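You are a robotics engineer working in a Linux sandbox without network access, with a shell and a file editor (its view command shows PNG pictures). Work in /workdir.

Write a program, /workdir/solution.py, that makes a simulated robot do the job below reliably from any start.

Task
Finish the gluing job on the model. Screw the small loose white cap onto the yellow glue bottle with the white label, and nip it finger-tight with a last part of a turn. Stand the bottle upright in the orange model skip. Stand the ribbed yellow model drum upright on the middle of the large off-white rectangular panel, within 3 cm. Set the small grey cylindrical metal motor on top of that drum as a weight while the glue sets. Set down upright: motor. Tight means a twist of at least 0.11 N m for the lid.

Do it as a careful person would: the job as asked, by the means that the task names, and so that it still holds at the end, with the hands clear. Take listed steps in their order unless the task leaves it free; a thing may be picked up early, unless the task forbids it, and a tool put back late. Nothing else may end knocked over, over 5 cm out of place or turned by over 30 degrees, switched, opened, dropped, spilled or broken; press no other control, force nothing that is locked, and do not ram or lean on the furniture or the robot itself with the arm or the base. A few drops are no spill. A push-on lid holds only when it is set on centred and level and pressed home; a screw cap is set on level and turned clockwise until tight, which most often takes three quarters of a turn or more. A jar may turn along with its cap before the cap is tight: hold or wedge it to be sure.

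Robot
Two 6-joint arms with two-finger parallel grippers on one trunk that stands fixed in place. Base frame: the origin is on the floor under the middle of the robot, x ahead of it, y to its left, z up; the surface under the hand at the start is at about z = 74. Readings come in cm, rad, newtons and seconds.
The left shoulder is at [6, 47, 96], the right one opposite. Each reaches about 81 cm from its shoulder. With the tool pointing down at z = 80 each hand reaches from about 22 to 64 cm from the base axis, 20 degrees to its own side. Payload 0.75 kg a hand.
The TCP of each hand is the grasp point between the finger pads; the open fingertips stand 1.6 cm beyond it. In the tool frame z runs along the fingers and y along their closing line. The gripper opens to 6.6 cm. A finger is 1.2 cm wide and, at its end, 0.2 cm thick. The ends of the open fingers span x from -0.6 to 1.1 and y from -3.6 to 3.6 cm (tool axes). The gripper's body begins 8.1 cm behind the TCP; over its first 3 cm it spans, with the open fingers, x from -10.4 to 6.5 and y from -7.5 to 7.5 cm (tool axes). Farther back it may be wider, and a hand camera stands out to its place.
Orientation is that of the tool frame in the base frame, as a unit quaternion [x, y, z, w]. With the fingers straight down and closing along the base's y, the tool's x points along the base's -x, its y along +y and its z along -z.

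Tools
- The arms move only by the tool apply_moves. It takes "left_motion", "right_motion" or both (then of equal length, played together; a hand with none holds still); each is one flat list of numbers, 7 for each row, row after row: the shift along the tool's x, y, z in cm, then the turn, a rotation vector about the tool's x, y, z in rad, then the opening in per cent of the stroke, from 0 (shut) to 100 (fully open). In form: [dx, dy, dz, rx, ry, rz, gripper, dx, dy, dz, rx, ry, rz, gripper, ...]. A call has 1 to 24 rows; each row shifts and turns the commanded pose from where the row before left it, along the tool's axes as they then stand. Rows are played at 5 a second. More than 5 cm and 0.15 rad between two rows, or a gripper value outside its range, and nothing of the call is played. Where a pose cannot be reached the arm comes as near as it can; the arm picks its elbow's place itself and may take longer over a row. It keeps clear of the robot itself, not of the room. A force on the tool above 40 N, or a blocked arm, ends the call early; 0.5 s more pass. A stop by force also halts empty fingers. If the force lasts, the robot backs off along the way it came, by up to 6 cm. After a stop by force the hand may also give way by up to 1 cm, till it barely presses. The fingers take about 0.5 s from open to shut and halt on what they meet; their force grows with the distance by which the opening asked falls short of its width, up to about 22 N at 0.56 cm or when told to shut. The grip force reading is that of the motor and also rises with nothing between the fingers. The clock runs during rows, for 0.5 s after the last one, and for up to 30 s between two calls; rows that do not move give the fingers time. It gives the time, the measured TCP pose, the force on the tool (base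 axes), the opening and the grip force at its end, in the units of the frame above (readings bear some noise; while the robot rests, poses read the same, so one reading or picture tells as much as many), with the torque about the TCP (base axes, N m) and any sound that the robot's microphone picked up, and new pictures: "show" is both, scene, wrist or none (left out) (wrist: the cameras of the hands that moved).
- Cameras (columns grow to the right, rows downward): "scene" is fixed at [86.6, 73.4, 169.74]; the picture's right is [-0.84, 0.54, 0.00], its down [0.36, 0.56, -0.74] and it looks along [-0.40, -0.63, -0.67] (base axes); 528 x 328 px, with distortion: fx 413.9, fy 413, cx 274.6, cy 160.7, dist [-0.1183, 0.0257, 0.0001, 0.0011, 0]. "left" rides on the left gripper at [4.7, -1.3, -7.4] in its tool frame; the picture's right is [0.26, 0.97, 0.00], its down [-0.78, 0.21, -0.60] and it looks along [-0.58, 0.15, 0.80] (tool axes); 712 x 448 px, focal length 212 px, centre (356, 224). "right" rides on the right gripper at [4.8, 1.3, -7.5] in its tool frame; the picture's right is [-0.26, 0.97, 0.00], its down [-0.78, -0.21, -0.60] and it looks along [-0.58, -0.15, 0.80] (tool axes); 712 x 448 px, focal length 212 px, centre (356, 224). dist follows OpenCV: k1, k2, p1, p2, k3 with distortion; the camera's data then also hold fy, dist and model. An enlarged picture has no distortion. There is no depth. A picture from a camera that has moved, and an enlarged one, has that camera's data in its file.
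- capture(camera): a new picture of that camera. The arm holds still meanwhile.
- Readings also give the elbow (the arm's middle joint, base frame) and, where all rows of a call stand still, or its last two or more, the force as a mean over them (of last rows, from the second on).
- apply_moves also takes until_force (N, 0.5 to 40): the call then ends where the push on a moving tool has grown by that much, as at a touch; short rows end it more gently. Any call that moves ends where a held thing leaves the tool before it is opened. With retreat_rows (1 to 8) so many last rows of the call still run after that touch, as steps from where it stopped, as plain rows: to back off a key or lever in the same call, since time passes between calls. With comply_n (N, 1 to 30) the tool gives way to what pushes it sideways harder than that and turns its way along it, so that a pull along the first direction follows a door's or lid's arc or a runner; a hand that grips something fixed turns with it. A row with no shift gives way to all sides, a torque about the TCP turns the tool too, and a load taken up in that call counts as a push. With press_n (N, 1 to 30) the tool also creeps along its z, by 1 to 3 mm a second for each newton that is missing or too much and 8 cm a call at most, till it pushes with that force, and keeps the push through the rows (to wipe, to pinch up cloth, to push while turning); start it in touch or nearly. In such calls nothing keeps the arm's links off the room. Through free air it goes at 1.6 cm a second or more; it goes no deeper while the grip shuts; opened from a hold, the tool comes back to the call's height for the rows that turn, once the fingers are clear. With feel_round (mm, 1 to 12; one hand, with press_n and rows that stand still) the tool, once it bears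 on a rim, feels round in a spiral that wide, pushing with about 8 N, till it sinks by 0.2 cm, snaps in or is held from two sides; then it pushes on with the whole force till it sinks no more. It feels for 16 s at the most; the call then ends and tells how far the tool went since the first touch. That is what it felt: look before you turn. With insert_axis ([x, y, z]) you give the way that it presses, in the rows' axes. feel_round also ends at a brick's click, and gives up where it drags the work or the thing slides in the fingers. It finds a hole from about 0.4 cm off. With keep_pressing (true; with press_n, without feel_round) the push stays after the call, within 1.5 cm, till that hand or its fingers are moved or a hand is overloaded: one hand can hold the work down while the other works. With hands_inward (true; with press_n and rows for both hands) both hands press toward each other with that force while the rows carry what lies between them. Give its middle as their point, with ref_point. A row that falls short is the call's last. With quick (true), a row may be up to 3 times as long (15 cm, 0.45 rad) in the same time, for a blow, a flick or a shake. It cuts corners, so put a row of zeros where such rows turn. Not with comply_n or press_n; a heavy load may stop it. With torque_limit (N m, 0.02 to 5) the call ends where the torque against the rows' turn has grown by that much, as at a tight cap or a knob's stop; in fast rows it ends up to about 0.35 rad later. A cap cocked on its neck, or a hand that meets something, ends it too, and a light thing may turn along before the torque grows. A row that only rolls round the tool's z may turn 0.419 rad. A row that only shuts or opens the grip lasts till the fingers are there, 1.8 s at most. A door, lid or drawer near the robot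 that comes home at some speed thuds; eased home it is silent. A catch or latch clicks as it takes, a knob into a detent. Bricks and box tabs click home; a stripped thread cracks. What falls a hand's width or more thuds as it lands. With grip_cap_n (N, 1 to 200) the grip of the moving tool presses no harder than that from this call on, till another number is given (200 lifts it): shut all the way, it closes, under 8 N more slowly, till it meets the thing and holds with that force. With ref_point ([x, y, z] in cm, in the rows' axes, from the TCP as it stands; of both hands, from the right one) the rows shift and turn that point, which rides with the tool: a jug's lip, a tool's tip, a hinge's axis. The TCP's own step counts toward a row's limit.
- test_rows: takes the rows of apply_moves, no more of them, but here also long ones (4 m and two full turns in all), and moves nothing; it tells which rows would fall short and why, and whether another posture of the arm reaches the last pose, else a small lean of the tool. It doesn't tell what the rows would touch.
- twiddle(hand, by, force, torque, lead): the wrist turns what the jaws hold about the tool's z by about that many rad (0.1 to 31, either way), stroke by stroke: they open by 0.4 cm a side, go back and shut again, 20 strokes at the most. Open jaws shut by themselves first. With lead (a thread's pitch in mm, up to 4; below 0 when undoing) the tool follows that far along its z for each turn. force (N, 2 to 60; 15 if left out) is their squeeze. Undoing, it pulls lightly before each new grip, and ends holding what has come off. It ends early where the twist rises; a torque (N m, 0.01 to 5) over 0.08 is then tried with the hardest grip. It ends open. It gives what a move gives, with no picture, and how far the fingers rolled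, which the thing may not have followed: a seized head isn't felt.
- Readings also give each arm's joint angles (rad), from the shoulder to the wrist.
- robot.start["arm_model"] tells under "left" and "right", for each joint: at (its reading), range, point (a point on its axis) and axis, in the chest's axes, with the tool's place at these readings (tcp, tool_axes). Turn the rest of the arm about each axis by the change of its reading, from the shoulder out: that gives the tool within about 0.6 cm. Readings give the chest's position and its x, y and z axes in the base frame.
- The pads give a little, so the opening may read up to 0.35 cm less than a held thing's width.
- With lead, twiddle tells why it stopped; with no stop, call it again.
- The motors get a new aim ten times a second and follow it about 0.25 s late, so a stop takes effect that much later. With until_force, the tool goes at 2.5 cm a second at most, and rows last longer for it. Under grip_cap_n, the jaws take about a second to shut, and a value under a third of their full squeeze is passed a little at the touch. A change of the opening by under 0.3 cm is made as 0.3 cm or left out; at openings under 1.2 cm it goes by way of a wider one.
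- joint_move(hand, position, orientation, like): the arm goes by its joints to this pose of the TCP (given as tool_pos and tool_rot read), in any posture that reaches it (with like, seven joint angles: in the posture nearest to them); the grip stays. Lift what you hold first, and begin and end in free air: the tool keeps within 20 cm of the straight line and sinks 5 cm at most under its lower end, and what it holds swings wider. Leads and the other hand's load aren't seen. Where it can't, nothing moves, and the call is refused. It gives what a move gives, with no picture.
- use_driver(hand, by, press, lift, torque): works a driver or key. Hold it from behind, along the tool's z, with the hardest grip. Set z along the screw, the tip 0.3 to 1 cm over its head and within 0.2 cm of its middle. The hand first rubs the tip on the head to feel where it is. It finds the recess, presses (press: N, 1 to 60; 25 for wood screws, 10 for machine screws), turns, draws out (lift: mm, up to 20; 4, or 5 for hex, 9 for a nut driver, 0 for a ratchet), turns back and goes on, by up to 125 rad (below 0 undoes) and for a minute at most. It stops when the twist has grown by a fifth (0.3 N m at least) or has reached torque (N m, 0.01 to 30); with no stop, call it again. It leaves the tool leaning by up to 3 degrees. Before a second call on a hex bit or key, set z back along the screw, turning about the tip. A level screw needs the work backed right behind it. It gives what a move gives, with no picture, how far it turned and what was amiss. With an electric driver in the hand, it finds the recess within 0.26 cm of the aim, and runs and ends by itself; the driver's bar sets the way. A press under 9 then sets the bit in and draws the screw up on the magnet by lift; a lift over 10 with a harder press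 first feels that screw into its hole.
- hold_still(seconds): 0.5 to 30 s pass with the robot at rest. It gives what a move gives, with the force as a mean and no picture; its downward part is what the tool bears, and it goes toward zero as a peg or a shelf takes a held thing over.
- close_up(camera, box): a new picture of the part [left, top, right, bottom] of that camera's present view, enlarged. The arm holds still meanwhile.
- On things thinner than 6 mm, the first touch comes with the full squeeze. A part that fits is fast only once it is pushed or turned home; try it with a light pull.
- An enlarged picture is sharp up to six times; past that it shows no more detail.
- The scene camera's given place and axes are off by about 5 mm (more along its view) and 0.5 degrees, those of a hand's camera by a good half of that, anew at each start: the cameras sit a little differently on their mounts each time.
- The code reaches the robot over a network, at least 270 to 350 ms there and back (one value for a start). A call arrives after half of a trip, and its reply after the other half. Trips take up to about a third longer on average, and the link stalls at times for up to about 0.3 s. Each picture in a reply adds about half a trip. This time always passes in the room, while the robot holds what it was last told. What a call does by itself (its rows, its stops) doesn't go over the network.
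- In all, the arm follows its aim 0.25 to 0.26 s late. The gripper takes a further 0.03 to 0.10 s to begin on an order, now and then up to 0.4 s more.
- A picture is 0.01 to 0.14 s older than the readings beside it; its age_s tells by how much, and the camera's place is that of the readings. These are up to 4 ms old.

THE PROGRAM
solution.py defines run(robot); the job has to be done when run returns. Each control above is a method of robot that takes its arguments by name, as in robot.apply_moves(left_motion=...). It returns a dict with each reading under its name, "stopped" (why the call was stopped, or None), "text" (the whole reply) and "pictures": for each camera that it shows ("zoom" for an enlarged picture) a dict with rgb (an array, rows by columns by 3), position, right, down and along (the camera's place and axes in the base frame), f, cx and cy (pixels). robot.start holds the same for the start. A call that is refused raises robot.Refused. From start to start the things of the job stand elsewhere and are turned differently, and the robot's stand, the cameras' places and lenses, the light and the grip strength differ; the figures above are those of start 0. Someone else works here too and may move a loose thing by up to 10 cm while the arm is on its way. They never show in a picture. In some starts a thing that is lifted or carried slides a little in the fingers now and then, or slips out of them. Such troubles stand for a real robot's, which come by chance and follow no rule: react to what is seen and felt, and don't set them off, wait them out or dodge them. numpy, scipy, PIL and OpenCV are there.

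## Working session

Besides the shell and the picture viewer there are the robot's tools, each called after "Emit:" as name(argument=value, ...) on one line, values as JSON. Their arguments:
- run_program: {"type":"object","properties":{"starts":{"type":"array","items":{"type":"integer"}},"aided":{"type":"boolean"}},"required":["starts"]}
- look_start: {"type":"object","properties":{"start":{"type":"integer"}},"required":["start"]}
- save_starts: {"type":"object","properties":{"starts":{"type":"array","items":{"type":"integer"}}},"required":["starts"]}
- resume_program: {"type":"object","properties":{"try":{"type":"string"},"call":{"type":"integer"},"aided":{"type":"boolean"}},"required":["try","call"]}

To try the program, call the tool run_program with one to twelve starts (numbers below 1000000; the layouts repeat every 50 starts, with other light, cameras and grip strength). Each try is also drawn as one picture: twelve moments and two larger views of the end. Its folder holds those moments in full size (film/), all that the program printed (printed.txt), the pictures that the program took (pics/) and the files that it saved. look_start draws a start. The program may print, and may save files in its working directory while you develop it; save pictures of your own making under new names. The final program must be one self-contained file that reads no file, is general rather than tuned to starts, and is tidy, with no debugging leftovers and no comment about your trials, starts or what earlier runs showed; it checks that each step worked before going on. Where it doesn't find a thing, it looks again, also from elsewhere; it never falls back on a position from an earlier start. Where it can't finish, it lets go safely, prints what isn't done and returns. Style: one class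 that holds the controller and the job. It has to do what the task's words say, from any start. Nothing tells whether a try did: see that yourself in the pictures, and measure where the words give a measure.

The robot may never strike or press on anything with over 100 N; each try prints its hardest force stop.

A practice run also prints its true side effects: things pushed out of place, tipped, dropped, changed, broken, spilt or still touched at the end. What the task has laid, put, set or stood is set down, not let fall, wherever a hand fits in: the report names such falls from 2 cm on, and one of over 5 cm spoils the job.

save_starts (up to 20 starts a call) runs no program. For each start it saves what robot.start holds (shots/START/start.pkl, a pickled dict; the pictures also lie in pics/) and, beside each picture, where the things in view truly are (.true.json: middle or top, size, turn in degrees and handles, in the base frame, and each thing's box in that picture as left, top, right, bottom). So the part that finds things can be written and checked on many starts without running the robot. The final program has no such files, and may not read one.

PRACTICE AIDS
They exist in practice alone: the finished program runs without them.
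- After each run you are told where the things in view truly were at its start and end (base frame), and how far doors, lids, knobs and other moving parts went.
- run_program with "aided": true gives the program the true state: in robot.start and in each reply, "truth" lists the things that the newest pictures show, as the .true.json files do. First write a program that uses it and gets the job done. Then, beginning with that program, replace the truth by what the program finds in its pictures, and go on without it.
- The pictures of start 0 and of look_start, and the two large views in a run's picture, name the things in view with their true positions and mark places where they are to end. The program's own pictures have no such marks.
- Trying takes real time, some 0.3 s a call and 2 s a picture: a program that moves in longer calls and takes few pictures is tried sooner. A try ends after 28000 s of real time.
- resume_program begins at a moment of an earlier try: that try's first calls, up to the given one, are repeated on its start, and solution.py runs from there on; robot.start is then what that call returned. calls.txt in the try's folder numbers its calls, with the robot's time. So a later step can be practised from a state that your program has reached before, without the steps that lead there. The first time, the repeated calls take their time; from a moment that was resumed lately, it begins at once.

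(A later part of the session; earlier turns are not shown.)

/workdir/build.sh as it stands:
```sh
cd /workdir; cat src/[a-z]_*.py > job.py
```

Emit:
resume_program(try="059_start136", call=193, aided=true)

```text
start 136: the program crashed; ended at 667 s after 148 calls; force stops 0; side effects: glue yellow tipped; glue yellow was dropped, not set down; picture: runs/063_start136/film.png
truly, at the start (base frame, cm): glue bottle middle [43.0, -11.4, 78.9], turned 48.0 degrees; model skip middle [53.0, -19.5, 76.3], turned 0.0 degrees; yellow model drum middle [27.3, -2.6, 77.1], turned 173.0 degrees; spare floor panel middle [33.9, 15.4, 74.4], turned 111.0 degrees; drive motor middle [23.8, -9.8, 76.8], turned -145.0 degrees; lid middle [44.0, 2.0, 74.8], turned -90.0 degrees; model timber middle [61.0, -27.5, 74.7], turned -104.0 degrees; model timber middle [58.5, -33.8, 74.7], turned -85.0 degrees; cup of nuts middle [65.5, -18.5, 77.0], turned -90.0 degrees; stray screw middle [48.0, 15.5, 74.2], turned -35.0 degrees; model timber middle [60.0, -36.0, 74.7], turned -86.0 degrees; spare wheel middle [52.0, -44.5, 75.1], turned -90.0 degrees; yellow duster middle [62.3, -4.4, 74.0], its own corners [[52.3, 6.0, 74.1], [51.7, -13.8, 74.1], [71.6, -14.4, 74.2], [72.2, 5.3, 74.1]], 100% lying open
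truly, at the end (base frame, cm): glue bottle middle [46.6, -30.3, 76.0], turned 0.0 degrees; model skip middle [54.1, -19.3, 76.3], turned 3.0 degrees; yellow model drum middle [27.3, -2.6, 77.1], turned 173.0 degrees; spare floor panel middle [33.9, 15.4, 74.4], turned 111.0 degrees; drive motor middle [23.8, -9.8, 76.8], turned -145.0 degrees; lid middle [46.6, -34.8, 76.0], turned 180.0 degrees; stray screw middle [49.1, -25.9, 74.2], turned -113.0 degrees; model timber middle [58.5, -33.8, 74.7], turned -85.0 degrees; model timber middle [61.0, -27.5, 74.7], turned -104.0 degrees; model timber middle [60.0, -36.0, 74.7], turned -86.0 degrees; spare wheel middle [52.0, -44.5, 75.1], turned -90.0 degrees; cup of nuts middle [65.5, -18.5, 77.0], turned -90.0 degrees; model pallet middle [62.5, -45.5, 74.5], turned -99.0 degrees; green battery middle [53.0, -55.0, 75.0], turned -86.0 degrees; blue model drum middle [74.5, -35.0, 77.1], turned -90.0 degrees; blue model drum middle [75.8, -30.8, 77.1], turned -20.0 degrees
truly, parts that move: far cab door turns from 0 (shut) to 80 (open) degrees: 0 at the start, 0 to 0 on the way, 0 at the end; truck front wheels turns from 0 (shut) to 360 (open) degrees: -0 at the start, -0 to -0 on the way, -0 at the end
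draw 0 ok bottle [40.3, -22.6, 76.0] lid [41.0, -27.0, 76.0] skip [53.4, -19.4, 76.3] 1.0
  back bottle [47.2, -23.0, 75.9] lid [47.5, -27.4, 75.9] skip [54.0, -19.3, 76.3] 3.0
draw 1 ok bottle [41.8, -26.3, 75.9] lid [42.0, -30.7, 75.9] skip [54.1, -19.3, 76.3] 3.0
  back bottle [42.9, -28.5, 75.9] lid [42.9, -32.9, 75.9] skip [54.1, -19.3, 76.3] 3.0
draw 2 ok bottle [42.7, -28.7, 76.0] lid [42.8, -33.2, 76.0] skip [54.1, -19.3, 76.3] 3.0
  back bottle [47.7, -29.0, 75.9] lid [47.6, -33.4, 75.9] skip [54.1, -19.3, 76.3] 3.0
draw 3 ok bottle [46.7, -30.3, 75.9] lid [46.6, -34.8, 75.9] skip [54.1, -19.3, 76.3] 3.0
Traceback (most recent call last):
  File "solution.py", line 21, in run
    self.let_go(arm,arm.opening,5.0); thing.position=thing.position+back; self.take_stock()
    ~~~~~~~~~~~^^^^^^^^^^^^^^^^^^^^^
  File "/workdir/job.py", line 1252, in let_go
    self.move(arm, (position + rise * UP, axes), step=1.5, touch=True)
    ~~~~~~~~~^^^^^^^^^^^^^^^^^^^^^^^^^^^^^^^^^^^^^^^^^^^^^^^^^^^^^^^^^
  File "/workdir/job.py", line 871, in move
    self.follow(arm, path, touch)
    ~~~~~~~~~~~^^^^^^^^^^^^^^^^^^
  File "/workdir/job.py", line 838, in follow
    raise Setback(f"the {arm.name} arm stopped: {stopped}")
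job.Setback: the right arm stopped: stopped in row 4 (right hand): the held thing left the tool; the commanded pose is now the measured one
```

```bash
cd /workdir && sh build.sh && wc -l job.py && cat sol_dev.py && cat dev.py | head -80 && ls
```

```text
1662 job.py
import sys; sys.path.insert(0,'/workdir')
from dev import *
def run(robot): devrun(robot)
import sys,pickle,time; sys.path.insert(0,'/workdir')
import job
from job import *
np.set_printoptions(precision=2,suppress=True,linewidth=170)
NAMES={'bottle':'glue bottle','cap':'lid','drum':'yellow model drum','motor':'drive motor','panel':'spare floor panel','skip':'model skip'}
LAST=[]
def dump_last(name='last.pkl'):
    pickle.dump(LAST,open(name,'wb')); a,f=LAST[-1]; print('last fit',a[1].name,a[2],f.position,f.score); overlay(a[0][0],[(a[1],f.position,f.axes)],'last.png')
class Spy:
    """passes calls on, keeps the truth and a log"""
    def __init__(s,robot):
        s.r=robot; s.start=robot.start; s.Refused=robot.Refused; s.truth={}; s.n=0; s.keep(robot.start)
    def keep(s,r):
        for t in r.get('truth',None) or []:
            o=s.truth.get(t['name'])
            if o and t['name'] in NAMES.values() and (norm(np.subtract(o['centre'],t['centre']))>1 or abs(o['tilt']-t['tilt'])>4): print('      truth',s.n,t['name'],o['centre'],'>',t['centre'],'tilt',t['tilt'])
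            s.truth[t['name']]=t
    def __getattr__(s,name):
        f=getattr(s.r,name)
        def g(**k):
            r=f(**k); s.n+=1; s.keep(r); s.last=r
            if r.get('stopped') or r.get('sound') or 'sound' in r['text']: print('      call',s.n,name,'STOP',r.get('stopped'),[l for l in r['text'].split('\n') if 'sound' in l or 'heard' in l])
            if 'press_n' in k: print('      call',s.n,'PRESS',k.get('feel_round'),'t',r['time_s'],[r[a+'_contact_force'] for a in('left','right')],{x:s.truth.get('lid',{}).get(x) for x in('foot_top_z','tilt')},' | '.join(l for l in r['text'].split('\n') if not l.startswith(('left_','right_','chest','time_s','truth')) and 'joints allow' not in l)[:300])
            return r
        return g
def overlay(v,items,name):
    im=v.rgb.copy(); k=2 if im.shape[1]<600 else 1.5
    im[v.clear==0]=im[v.clear==0]//2+np.array([0,0,40],np.uint8)
    im=cv2.resize(im,None,fx=k,fy=k,interpolation=cv2.INTER_CUBIC)
    for th,pos,ax in items:
        pts,n=outline(v,th,pos,ax,120)
        for p in (project(v,pos+pts@ax.T)+0.5)*k-0.5: cv2.circle(im,(int(round(p[0])),int(round(p[1]))),1,(255,0,255),-1)
    cv2.imwrite(name,im[...,::-1])
def where(J,arm): 
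    p,a=J.pose(arm); return '%s %s z%s'%(arm.name,p,a[:,2])
def save(J,name):
    r,t=J.robot,J.troubles; J.robot=J.troubles=None; pickle.dump(J,open(name,'wb')); J.robot,J.troubles=r,t; print('saved',name,'at call',r.n)
def load(robot,name):
    J=pickle.load(open(name,'rb')); J.robot=Spy(robot); J.troubles=(Setback,robot.Refused)
    for t,n in zip(J.things+[J.neck],make_things()):
        vars(t).update({k:v for k,v in vars(n).items() if k not in('position','axes') and not(k in vars(t) and t.name=='bottle' and getattr(J,'capped',0))})
    return J
def trace(J,pics=True):
    """print what the looks give and save overlays"""
    R=J.robot; cls=type(J); st={'i':0}
    if getattr(cls,'_traced',False): return
    cls._traced=True
    look0=cls.look; reg0=job.register; fit0=job.fit_outline
    def look(self,arm):
        b=self.pose(arm); s=arm.seen_at; v=look0(self,arm); st['v']=v; st['i']+=1; st['items']=[]; a=self.pose(arm)
        print('  look',st['i'],'call',self.robot.n,arm.name,a[0],'REG FAILED' if arm.seen_at is s else 'shift %s %.1fdeg'%(a[0]-b[0],np.degrees(norm(turn_vector(a[1]@b[1].T)))))
        return v
    ml0=cls.measure_load
    def measure_load(self,arm,view):
        l=arm.load.copy(); th=arm.held
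        try: ml0(self,arm,view)
        finally:
            if pics: overlay(view,[(th,th.position,th.axes)],'o%02d_load.png'%st['i'])
        t=self.robot.truth.get(NAMES[th.name],{})
        print('    load',th.name,arm.load,'d',arm.load-l,'tilt',np.degrees(np.cross(UP,th.axes[:,2]))[:2],'z %.2f'%th.position[2],'true',t.get('foot_top_z'),t.get('tilt'),'score %.2f'%st['fit'].score,'w',arm.width,'all',[round(float(f.score),2) for a,f in LAST[-6:] if a[1] is th and a[0][0] is view])
    def fit_outline(*a):
        st['fit']=fit0(*a); LAST[:]=LAST[-5:]+[(a,st['fit'])]; return st['fit']
    job.fit_outline=fit_outline
    w0=cls.watch
    def watch(self,arm,*needed):
        old={t.name:t.position.copy() for t in self.loose_things() if t.position is not None}; m=None
        try: m=w0(self,arm,*needed)
        finally:
            if pics: overlay(st['v'],[(t,t.position,t.axes) for t in self.things if t.position is not None],'o%02d.png'%st['i'])
            for t in self.loose_things():
                if t.name in old and norm(t.position-old[t.name])>0: print('    seen',t.name,t.position,'d',(t.position-old[t.name])[:2],'true',self.robot.truth.get(NAMES[t.name],{}).get('centre'))
        return m
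    fn0=cls.find_neck
    def find_neck(self,view,foot,*a):
        try: return fn0(self,view,foot,*a)
        finally:
            f=st['fit']; st['i']+=1; print('    neck call',self.robot.n,f.position,'d',f.position-foot,'score %.2f'%f.score,'cam',view.position)
            if pics: overlay(view,[(self.neck,f.position,f.axes)],'o%02d_neck.png'%st['i'])
    cls.find_neck=find_neck
    cls.look,cls.measure_load,cls.watch=look,measure_load,watch
__pycache__
a.txt
b.txt
build.sh
calib1.py
calib2.py
colstat.py
data
dataset.py
dev.py
devlib.py
ed.py
endview.py
fing.py
fing2.py
fing3.py
job.py
loadeval.py
loadrep.py
loads.py
loadset.py
lt.py
mont.py
mont_s.py
nips.py
offl.py
ortho.py
pics
reg.py
runs
shots
sol_curve.py
sol_dev.py
sol_res.py
sol_topple.py
solution.py
src
src_bak1
src_bak2
src_bak3
src_bak4
start0
stock.py
t1.py
t10.py
t11.py
t12.py
t13.py
t14.py
t15.py
t16.py
t17.py
t18.py
t19.py
t2.py
t20.py
t21.py
t22.py
t23.py
t24.py
t25.py
t26.py
t27.py
t28.py
t29.py
t3.py
t30.py
t31.py
t4.py
t5.py
t6.py
t7.py
t8.py
t9.py
tab.py
v
views.pkl
```

```bash
cd /workdir && sed -n 1,420p job.py
```

```text
"""Cap the glue bottle, stand it in the skip, and stack drum and motor on the panel.

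The readings of the hands are some degrees and millimetres off, so all work is done in the frame of
a map of the bench top: each hand picture is matched to the bench's texture, which gives the hand's
true pose, and the things are measured by fitting their outlines in those pictures.
Lengths are in cm, angles in rad.
"""
import collections
import contextlib
import functools
import itertools
import math
from types import SimpleNamespace

import cv2
import numpy as np
from scipy import ndimage
from scipy.optimize import least_squares, minimize
from scipy.spatial import KDTree
from scipy.spatial.transform import Rotation

BENCH_Z = 74.0
UP = np.array([0.0, 0.0, 1.0])
WORK_MIDDLE = np.array([42.0, 0.0, BENCH_Z])

# The map of the bench top: its corner, the side of a cell and the number of cells.
MAP_CORNER = np.array([16.0, -48.0])
MAP_CELL = 0.125
MAP_SHAPE = (480, 768)
BENCH_TINT = np.array([1.08, 1.01, 0.91])

# The arms. JOINT_PLAY is how far friction lets each joint trail its aim, SAG how far weight pulls it past.
JOINTS = [0, 1, 3, 4, 5, 6]
JOINT_PLAY = np.array([0.002, 0.02, 0.008, 0.003, 0.004, 0.002])
SAG = np.array([0.0, 0.015, 0.005, 0.0, 0.0, 0.0])
POSE_ERROR = np.array([0.03, 0.012, 0.012, 0.04, 0.04, 0.02, 0.6, 0.6, 0.4, 0.008, 0.008, 0.008])
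STROKE = 6.6
FINGERTIP = 1.55
ARM_LENGTH = 60.6
ELBOW_OFFSET = 0.196
WRIST_LENGTH = 20.0

# The point of the pads, in the tool's frame, that is put on a thing's axis, and the rest of the hand.
PAD_POINT = np.array([0.15, 0.0, 0.8])
HAND_BOXES = [((-3.5, -7.8, -10.5), (3.1, 7.8, -6.9)), ((-11.2, -2.4, -13.8), (-3.2, 2.4, -9.2)),
              ((2.8, -2.9, -10.0), (6.7, 2.9, -6.4)), ((-3.6, -3.6, -25.0), (3.6, 3.6, -10.0))]
LEANS = np.radians([0, 10, -12, 20, -24, 28, 35, 42])
SWINGS = np.radians(sorted(range(-90, 91, 15), key=abs))
MOST_SWING = math.radians(165)
# A lying thing that is taken with this lean can be stood up by a quarter turn about the closing line.
RAISING_LEAN = math.radians(-28)
MARGINS = (0.6, 1.4, 2.4)
# The corners of the room round its own platform that the robot keeps its hands out of.
PLATFORM = np.array(list(itertools.product((0.0, 17.0), (-60.0, 60.0), (BENCH_Z, 85.0))))

# Places of the left hand, mirrored for the right one: at rest, and to look at the bench (x, y, lean).
PARK = np.array([24.0, 40.0, 100.0])
LOOKOUTS = [(27, 9, 0.0), (36, 24, 0.0), (44, 11, 0.15)]
LOOKOUT_Z = 102.0
SCENE_TILES = list(itertools.product([(21, 45), (43, 66)], [(-38, -11), (-13, 13), (11, 38)]))
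SEARCH_AREA = np.array([27.0, 45.0])
# Scores of a fit: good enough for a thing where it is expected, beyond doubt, and the lead of a clearly better one.
FAIR, SURE, CLEARLY = 0.4, 0.8, 0.2
TRAVEL_HEIGHT = 4.0
CARRY_HEIGHT = 1.6
EXTRA_HEIGHT = 1.0
SKIP_FLOOR = 0.4
RELAY_COST = 2.5
ELBOW_ROOM = 11.0
MOST_STEPS = 30
MOST_REPEATS = 4

# Capping: how the other hand holds the bottle, and how far the cap's hand may roll beside it.
HOLD_LEAN = math.radians(79)
HOLD_HEIGHT = 6.0
NECK_TOP = 9.8
CAP_DEPTH = 1.0
FREE_ROLL = 0.6
LEAST_STROKES = 3
# Twists in N m, with the wrist's own friction: the growth that ends a stroke, the least that counts as
# tight, and the most that a nip goes to.
STOP_TORQUE, TIGHT_TORQUE, FIRM_TORQUE = 0.15, 0.22, 0.40

# Edges of a finger as the hand's camera sees them, with y counted outward from the pad's tip:
# two ends, and the stretch between them that is in view.
PAD_EDGES = [((-0.1, 0.0, 1.55), (-2.47, 0.66, -4.97), 0.03, 0.95, 24),
             ((0.91, 0.0, 1.55), (-0.1, 0.0, 1.55), 0.15, 0.85, 8)]
NEAR_BACK_EDGE = ((0.91, 0.16, 1.55), (1.61, 2.31, -2.9), 0.05, 0.7, 16)
FAR_BACK_EDGE = ((0.91, 0.05, 1.55), (1.54, 2.77, -2.78), 0.05, 0.7, 16)
# Sections through a finger: z, x from and to, y from and to.
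FINGER_SECTIONS = [(1.55, -0.1, 0.9, 0.0, 0.2), (-3.0, -1.8, 1.6, 0.45, 2.4), (-4.3, -2.4, 2.25, 0.6, 2.9),
                   (-5.4, -3.0, 2.4, 0.65, 3.0), (-7.0, -3.0, 2.2, 0.7, 2.9), (-8.1, -2.6, 2.0, 0.7, 2.9)]


def turn(vector):
    """The rotation matrix of a rotation vector."""
    angle = math.sqrt(float(np.dot(vector, vector)))
    if angle < 1e-12:
        return np.eye(3)
    x, y, z = np.asarray(vector) / angle
    cross = np.array([[0, -z, y], [z, 0, -x], [-y, x, 0]])
    return np.eye(3) + math.sin(angle) * cross + (1 - math.cos(angle)) * cross @ cross


def turn_vector(matrix):
    return Rotation.from_matrix(matrix).as_rotvec()


def norm(vectors):
    return np.linalg.norm(vectors, axis=-1)


def ramp(values, low, high):
    return np.clip((values - low) / (high - low), 0.0, 1.0)


def wrap(angle):
    return (angle + math.pi) % (2 * math.pi) - math.pi


def on_bench(xy, height=0.0):
    xy = np.asarray(xy, float)[..., :2]
    return np.concatenate([xy, np.full(xy.shape[:-1] + (1,), BENCH_Z + height)], axis=-1)


def tool_axes(yaw, lean=0.0):
    """Fingers leaning from straight down toward the direction yaw, with a level closing line."""
    x, y, down, out = math.cos(yaw), math.sin(yaw), math.cos(lean), math.sin(lean)
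    return np.array([[-x * down, -y, x * out], [-y * down, x, y * out], [-out, 0, -down]])


# ---------------------------------------------------------------------------------------------
# Arms

def make_arm(name, start):
    model = start["arm_model"][name]
    chest, chest_axes = np.array(start["chest position"]), np.array(start["chest axes"])
    axes = np.array(model["axis"])[JOINTS] @ chest_axes
    points = chest + np.array(model["point"])[JOINTS] @ chest_axes
    return SimpleNamespace(
        name=name, side=1 if name == "left" else -1,
        rest=np.array(model["at"])[JOINTS], limits=np.array(model["range"])[JOINTS] + [[0.04, -0.04]],
        axes=axes / norm(axes)[:, None], points=points, shoulder=points[1],
        tcp=chest + np.array(model["tcp"]) @ chest_axes,
        tcp_axes=Rotation.from_matrix((np.array(model["tool_axes"]) @ chest_axes).T).as_matrix(),
        error=np.zeros(12), error_cov=np.diag(POSE_ERROR ** 2), seen_at=None,
        q=None, play=np.zeros(6), band=JOINT_PLAY, opening=STROKE, width=STROKE, camera=None, camera_axes=None,
        held=None, grasp=None, load=None, load_axes=None)


def read_pose(arm, q):
    """Position, axes and Jacobian of the tool as the motors would report them."""
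    spin, shift, points, axes = np.eye(3), np.zeros(3), [], []
    for point, axis, angle in zip(arm.points, arm.axes, q - arm.rest):
        points.append(spin @ point + shift)
        axes.append(spin @ axis)
        step = turn(axis * angle)
        spin, shift = spin @ step, shift + spin @ (point - step @ point)
    position, axes = spin @ arm.tcp + shift, np.array(axes)
    return position, spin @ arm.tcp_axes, np.vstack([np.cross(axes, position - points).T, axes.T])


def true_pose(arm, q):
    """The same in the map's frame, with the estimated joint offsets and shift of the frame."""
    position, axes, jacobian = read_pose(arm, q + arm.error[:6])
    spin = turn(arm.error[9:])
    return WORK_MIDDLE + spin @ (position - WORK_MIDDLE) + arm.error[6:9], spin @ axes, jacobian


def posture(arm, position, axes):
    """Rough joint angles for a true pose, with the elbow up and the forearm twisted as little as may be."""
    wrist = position - WRIST_LENGTH * axes[:, 2] - arm.shoulder - arm.error[6:9]
    length, heading = math.hypot(*wrist), math.atan2(wrist[1], wrist[0])
    rise, fold = math.asin(wrist[2] / length), math.acos(min(1.0, length / ARM_LENGTH))
    down, aside, along = axes[:, 2] @ tool_axes(heading, math.pi / 2 + rise - fold)
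    return np.array([heading * arm.axes[0, 2], math.pi / 2 - ELBOW_OFFSET - rise - fold, 2 * fold + ELBOW_OFFSET,
                     math.atan(-aside * arm.side / (down + math.copysign(0.03, down))), math.atan2(down, along), 0.0])


def solve_joints(arm, position, axes, q):
    """Joint angles near q for a true pose. The turn about the vertical gives way a little, so that
    a straight wrist need not spin round."""
    weights = np.array([10, 10, 10, 100, 100, 10.0])
    calm = np.array([0, 0, 0, 1.5, 0, 0])
    q = q.copy()
    for _ in range(40):
        now, now_axes, jacobian = true_pose(arm, q)
        miss = np.r_[position - now, turn_vector(axes @ now_axes.T)] * weights
        jacobian = jacobian * weights[:, None]
        step = np.linalg.solve(jacobian.T @ jacobian + np.diag(calm ** 2 + 0.5), jacobian.T @ miss - calm ** 2 * q)
        q = np.clip(q + step / max(1.0, np.abs(step).max() / 0.25), *arm.limits.T)
        if np.abs(step).max() < 1e-4:
            break
    return q


def learn_pose(arm, view, view_cov):
    """Kalman update of the arm's error from the measured pose of its camera."""
    position = true_pose(arm, arm.q)[0]
    moved = 1.0 if arm.seen_at is None else min(1.0, 0.15 + norm(position - arm.seen_at) / 15)
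    arm.error_cov = arm.error_cov + np.diag(np.r_[[0.003] * 6, [0.12] * 3, [0.001] * 3] ** 2) * moved
    arm.seen_at = position
    before = arm.error.copy()
    for _ in range(3):
        position, axes, jacobian = true_pose(arm, arm.q)
        lever = axes @ arm.camera
        slope = np.zeros((6, 12))
        slope[:3, :6] = jacobian[:3] + np.cross(jacobian[3:].T, lever).T
        slope[3:, :6] = jacobian[3:]
        slope[:3, 6:9] = slope[3:, 9:] = np.eye(3)
        slope[:3, 9:] = np.cross(np.eye(3), position + lever - WORK_MIDDLE).T
        miss = np.r_[view.position - position - lever, turn_vector(view.axes @ (axes @ arm.camera_axes).T)]
        gain = arm.error_cov @ slope.T @ np.linalg.inv(slope @ arm.error_cov @ slope.T + view_cov)
        arm.error = before + gain @ (miss + slope @ (arm.error - before))
    arm.error_cov = (np.eye(12) - gain @ slope) @ arm.error_cov


def rows_along(arm, path):
    """Rows that lead the joints along a path, each aimed ahead by its friction. Also gives that lead at
    the end, and how far each joint has by then gone in its last direction."""
    q, play, run, rows = arm.q, arm.play, np.zeros(6), []
    position, axes, _ = read_pose(arm, q + play)
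    for goal in path:
        run = np.where(run * (goal - q) < 0, 0, run) + goal - q
        q, play = goal, play + (arm.band * np.sign(run) - play) * ramp(np.abs(run), 0.0005, 0.002)
        new_position, new_axes, _ = read_pose(arm, q + play)
        shift, spin = new_position - position, turn_vector(axes.T @ new_axes)
        parts = int(max(norm(shift) / 4.8, norm(spin) / 0.145)) + 1
        for part in range(parts):
            rows.append([*(shift / parts) @ axes @ turn(spin * part / parts), *(spin / parts)])
        position, axes = new_position, new_axes
    return rows, play, run


def eased(length):
    """Fractions of a way that is so many full steps long, with a gentle start and stop."""
    count = max(1, math.ceil(length + min(2.0, length)))
    steps = np.minimum(np.minimum(np.arange(count) + 1, count - np.arange(count)), 3.0)
    return np.cumsum(steps) / steps.sum()


def joint_path(arm, first, last):
    """An eased, straight way between two postures."""
    distance = norm(read_pose(arm, last)[0] - read_pose(arm, first)[0])
    return first + (last - first) * eased(max(distance / 3.5, np.abs(last - first).max() / 0.11))[:, None]


def waypoints(first, last):
    """The postures on a way by the joints. Where the wrist comes near its straight position, the inner two
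    enclose that stretch, on which forearm and hand do not roll."""
    bends = np.clip([first[4], last[4]], -0.25, 0.25)
    if bends[0] == bends[1]:
        return [first, last]
    enter, leave = (first + (last - first) * (bend - first[4]) / (last[4] - first[4]) for bend in bends)
    before, after = np.abs(bends - [first[4], last[4]])
    enter[[3, 5]] = leave[[3, 5]] = (first + (last - first) * before / (before + after + 1e-6))[[3, 5]]
    return [first, enter, leave, last]


def finger_corners(width):
    """For each finger the corners of its sections, in the tool's frame."""
    return [np.array([[[x, side * (width / 2 + y), z] for x in (x0, x1) for y in (y0, y1)]
                      for z, x0, x1, y0, y1 in FINGER_SECTIONS]) for side in (-1, 1)]


# ---------------------------------------------------------------------------------------------
# Pictures and the map of the bench

def make_view(picture, axes=None, position=None):
    """An undistorted picture with its camera; axes has the columns right, down and along."""
    if axes is None:
        axes = Rotation.from_matrix(np.array([picture[key] for key in ("right", "down", "along")]).T).as_matrix()
        position = np.array(picture["position"], float)
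    rgb = np.ascontiguousarray(picture["rgb"])
    return SimpleNamespace(rgb=rgb, axes=axes, position=position, f=float(picture["f"]),
                           centre=np.array([picture["cx"], picture["cy"]]) - 0.5,
                           size=np.array(rgb.shape[1::-1]), clear=np.ones(rgb.shape[:2], np.uint8),
                           matched=False, bench=None, colours=None, likeness={})


def project(view, points):
    local = (points - view.position) @ view.axes
    depth = np.where(local[..., 2:] > 0.2, local[..., 2:], 1e-3)
    return np.clip(view.f * local[..., :2] / depth + view.centre, -2e4, 2e4)


def sample(image, pixels, nearest=False):
    """Values of an image at any array of pixel positions; zero outside it."""
    flat = pixels.reshape(-1, 2).astype(np.float32)
    rows = len(flat) // 1024 + 1
    grid = np.zeros((rows * 1024, 2), np.float32)
    grid[:len(flat)] = flat
    values = cv2.remap(image, grid.reshape(rows, 1024, 2), None, cv2.INTER_NEAREST if nearest else cv2.INTER_LINEAR)
    return values.reshape((rows * 1024,) + image.shape[2:])[:len(flat)].reshape(pixels.shape[:-1] + image.shape[2:])


def blank_out(mask, view, points, margin):
    """Clear the part of a mask that a convex body covers in a view."""
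    points = points[(points - view.position) @ view.axes[:, 2] > 0.5]
    if len(points) >= 3:
        hull = cv2.convexHull(project(view, points).astype(np.int32))
        cv2.fillConvexPoly(mask, hull, 0)
        cv2.polylines(mask, [hull], True, 0, max(1, int(2 * margin)))


def masked(view, bodies):
    """A copy of a view without what these convex bodies cover."""
    copy = SimpleNamespace(**{**vars(view), "clear": view.clear.copy(), "colours": colour_classes(view), "likeness": {}})
    for body in bodies:
        blank_out(copy.clear, view, body, 1)
    return copy


def zoom_box(pixels, size):
    """The box of an enlarged picture that holds these pixels."""
    half = size / 2 * np.clip((np.ptp(pixels, axis=0) / size).max(), 1 / 6, 1 / 1.5)
    middle = np.clip((pixels.min(0) + pixels.max(0)) / 2, half, size - half)
    return [int(round(value)) for value in (*(middle - half), *(middle + half))]


def map_points(cells):
    return on_bench(MAP_CORNER + MAP_CELL * np.asarray(cells))


def bench_texture(view):
    """The view's bench texture on the cells of the map, and how well it is seen at each."""
    if view.bench is None:
        smooth = cv2.GaussianBlur(view.rgb, (0, 0), 1.2).astype(np.float32)
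        value = smooth.max(2)
        other = ((value - smooth.min(2)) / (value + 15) > 0.33) | (value > 160)
        other = cv2.morphologyEx(other.astype(np.uint8), cv2.MORPH_OPEN, np.ones((5, 5), np.uint8))
        bare = (1 - cv2.dilate(other, np.ones((7, 7), np.uint8))) * view.clear
        bare[:2], bare[-2:], bare[:, :2], bare[:, -2:] = 0, 0, 0, 0
        view.bench = np.log(view.rgb.astype(np.float32).mean(2) + 8), bare.astype(np.float32)
    corner = np.c_[MAP_CELL * np.eye(3)[:, :2], map_points([0, 0]) - view.position]
    lens = np.array([[view.f, 0, view.centre[0]], [0, view.f, view.centre[1]], [0, 0, 1]])
    to_pixels = (lens @ view.axes.T @ corner)[:, [1, 0, 2]]
    shade, bare = (cv2.warpPerspective(image, to_pixels, MAP_SHAPE[::-1], flags=flag | cv2.WARP_INVERSE_MAP)
                   for image, flag in zip(view.bench, (cv2.INTER_LINEAR, cv2.INTER_NEAREST)))
    row, column = np.ogrid[:MAP_SHAPE[0], :MAP_SHAPE[1]]
    depth = np.maximum(to_pixels[2, 0] * column + to_pixels[2, 1] * row + to_pixels[2, 2], 1e-3)
    detail = MAP_CELL * view.f * np.sqrt((view.position[2] - BENCH_Z) / depth ** 3)
    bare *= (depth > 1) & (detail > 0.22)
    fine, coarse = (cv2.GaussianBlur(shade * bare, (0, 0), width) / (cv2.GaussianBlur(bare, (0, 0), width) + 1e-4)
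                    for width in (1.2, 7))
    return np.tanh((fine - coarse) * bare / 0.08), (bare * np.minimum(detail, 1.2) ** 2).astype(np.float32)


def merge_textures(layers):
    weight = sum(seen for _, seen in layers)
    return sum(texture * seen for texture, seen in layers) / np.maximum(weight, 1e-6), weight


def match_bench(bench_map, view, reach, half=14, stride=14):
    """Patches of bench that the view shares with the map: rays in the camera's frame, and map points."""
    texture, seen = bench_texture(view)
    box = (2 * half, 2 * half)
    usable = (cv2.blur(np.float32(seen > 0), box) > 0.75) & (cv2.blur(np.float32(bench_map[1] > 0), box) > 0.45)
    pairs = []
    for i, j in itertools.product(*(range(half, size - half, stride) for size in MAP_SHAPE)):
        if not usable[i, j]:
            continue
        top, left = max(0, i - half - reach), max(0, j - half - reach)
        fit = cv2.matchTemplate(bench_map[0][top:i + half + reach, left:j + half + reach],
                                texture[i - half:i + half, j - half:j + half], cv2.TM_CCOEFF_NORMED)
        a, b = np.unravel_index(fit.argmax(), fit.shape)
        if fit[a, b] > 0.5 and 0 < a < fit.shape[0] - 1 and 0 < b < fit.shape[1] - 1:
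            pairs.append([i, j, top + half + a + peak_offset(*fit[a - 1:a + 2, b]),
                          left + half + b + peak_offset(*fit[a, b - 1:b + 2])])
    pairs = np.array(pairs).reshape(-1, 4) - 0.5
    return (map_points(pairs[:, :2]) - view.position) @ view.axes, map_points(pairs[:, 2:])


def peak_offset(before, peak, after):
    return 0.5 * (before - after) / np.minimum(before - 2 * peak + after, -1e-9)


def bench_hits(rays, axes, position):
    rays = rays @ axes.T
    return position + rays * (BENCH_Z - position[2]) / np.minimum(rays[:, 2:], -1e-3)


def register(view, bench_map, doubt):
    """Correct a view's pose by the bench's texture. doubt is how far off, in cm on the bench, it may be.
    Gives the covariance of the pose, or None, with the view unchanged, where too little matches."""
    first_axes, first_position = view.axes, view.position
    for reach in [reach for reach in (40, 10) if reach * MAP_CELL < 3 * doubt] + [4]:
        rays, points = match_bench(bench_map, view, reach)
        good = np.ones(len(rays), bool)
        if reach > 4 and len(rays) >= 12:
            hits = bench_hits(rays, view.axes, view.position)
            good = cv2.findHomography(hits[:, :2], points[:, :2], cv2.RANSAC, 0.3, maxIters=4000)[1].ravel() > 0
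        if good.sum() < 12:
            break

        def misses(change):
            hits = bench_hits(rays[good], turn(change[3:]) @ view.axes, view.position + change[:3])
            return np.r_[(hits - points[good])[:, :2].ravel() / 0.06, change[:3] / doubt, change[3:] * 30 / doubt]
        result = least_squares(misses, np.zeros(6), loss="cauchy")
        view.axes, view.position = turn(result.x[3:]) @ view.axes, view.position + result.x[:3]
        close = norm((bench_hits(rays, view.axes, view.position) - points)) < 0.15
        if reach == 4 and close.sum() >= max(12, 0.5 * len(close)):
            view.matched = True
            return 4 * np.linalg.inv(result.jac.T @ result.jac) + np.diag([0.01 ** 2] * 3 + [0.0005 ** 2] * 3)
    view.axes, view.position = first_axes, first_position
    return None


def bare_bench(scene_map, hand_views):
    """The cells of the map where two cameras agree on the bench's texture and nothing lies."""
    places = map_points(np.dstack(np.mgrid[:MAP_SHAPE[0], :MAP_SHAPE[1]]))
    layers = [bench_texture(view) for view in hand_views]
    agreed, litter = np.zeros(MAP_SHAPE, np.uint8), np.ones(MAP_SHAPE, np.float32)
    for index, view in enumerate(hand_views):
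        rays, points = match_bench(merge_textures([scene_map] + layers[:index] + layers[index + 1:]), view, 4)
        agreed[cells_of(points[norm(bench_hits(rays, view.axes, view.position) - points) < 0.15])] = 1
        pixels = project(view, places)
        coloured = sample(likeness(view, ("yellow", "orange", "white")), pixels)
        litter = np.where(sample(view.clear, pixels, nearest=True), np.minimum(litter, coloured), litter)
    agreed = cv2.dilate(cv2.morphologyEx(agreed, cv2.MORPH_CLOSE, np.ones((31, 31))), np.ones((15, 15)))
```

```bash
cd /workdir && cp sol_dev.py solution.py && sed -n 80,200p dev.py
```

```text
    cls.look,cls.measure_load,cls.watch=look,measure_load,watch
def handpic(J,name,pts):
    v=J.scene_view(pts); im=cv2.resize(v.rgb,None,fx=2,fy=2,interpolation=cv2.INTER_CUBIC)
    for H in J.arms:
        p,a=J.pose(H)
        for b in hand_bodies(H.width): cv2.polylines(im,[cv2.convexHull((project(v,p+b@a.T)*2+.5).astype(np.int32))],True,(0,255,255))
    cv2.imwrite(name,im[...,::-1])

def tr(R,n):
    t=R.truth[NAMES[n]]; return '%s %s z%s yaw %s tilt %s %s'%(n,t['centre'][:2],t['foot_top_z'],t['yaw'],t['tilt'],{k:v for k,v in t.items() if k not in('name','centre','size','yaw','tilt','foot_top_z','box')} or '')
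def say(r): print('   >>',' | '.join(l for l in r['text'].split('\n') if not l.startswith(('left_','right_','chest','time_s','truth')))[:500])
def devrun(robot,pics=False,J=None):
    import io,contextlib,traceback
    R=Spy(robot) if J is None else J.robot; J=J or GluingJob(R); trace(J,pics); cls=type(J); brief=[]; tot=np.zeros(2)
    def wrapm(name,sv=False):
        f=getattr(cls,name)
        def g(self,*a,**k):
            if sv: save(self,'J%03d.pkl'%self.robot.n)
            d=' '.join(getattr(x,'name','') for x in a); print('==',name,d,'call',self.robot.n,'t',self.reading['time_s'])
            if name=='transfer':
                p=a[1]; s='%s %s l%d c%.1f %s>%s'%(a[0].name,p.take.arm.name[0],np.degrees(p.take.lean),p.cost,a[0].position[:2].round(),a[2]()[:2].round()); print('  ',s); brief.append(s)
            try: r=f(self,*a,**k)
            except (Setback,self.robot.Refused) as e:
                if not getattr(e,'seen',0):
                    e.seen=1; brief.append('!! %s @%d: %s'%(name,self.robot.n,e)); print(brief[-1]); traceback.print_exc(file=sys.stdout)
                    pickle.dump(LAST,open('last%03d.pkl'%self.robot.n,'wb'))
                raise
            if name in('set_cap_on','take_stock','stand_up','lay_down','draw_clear'): brief.append('%s@%d'%(name+(' '+d if name=='stand_up' else ''),self.robot.n))
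            if name=='tighten': brief.append('tighten@%d cap%d bottle%d T%.2f'%(self.robot.n,*tot,self.twist(a[0].arm)))
            return r
        setattr(cls,name,g)
    for n in('cap_bottle','deliver','take_stock','stand_up'): wrapm(n,True)
    for n in('transfer','hold_bottle','pick_up','carry','set_down','set_cap_on','tighten','put_aside','make_room','lay_down','draw_clear'): wrapm(n)
    roll0=cls.roll
    def roll(self,arm,angle,step,**k):
        def rel(): T=self.robot.truth; return np.array([T['lid']['yaw']-T['glue bottle']['yaw'],T['glue bottle']['yaw']]) if 'lid' in T and 'glue bottle' in T else np.zeros(2)
        b=rel(); r=roll0(self,arm,angle,step,**k); tot[:]+=(rel()-b+180)%360-180
        if angle>0: print('    roll %.2f'%angle,'stop' if r else '','T',self.twist(arm),tot,'q6 %.2f'%arm.q[5],'grip',self.reading[arm.name+'_grip_force'],'tip',self.pose(arm)[0]-self.bottle.position-FINGERTIP*UP)
        return r
    cls.roll=roll
    with open('log.txt','w') as f, contextlib.redirect_stdout(f):
        try: J.run() if J.bench_map is None else J.work()
        except Exception as e: traceback.print_exc(file=f); brief.append('CRASH %r'%e); save(J,'crash.pkl')
    print(' | '.join(brief)); print('open:',[w for w,_ in J.open_steps()])
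```

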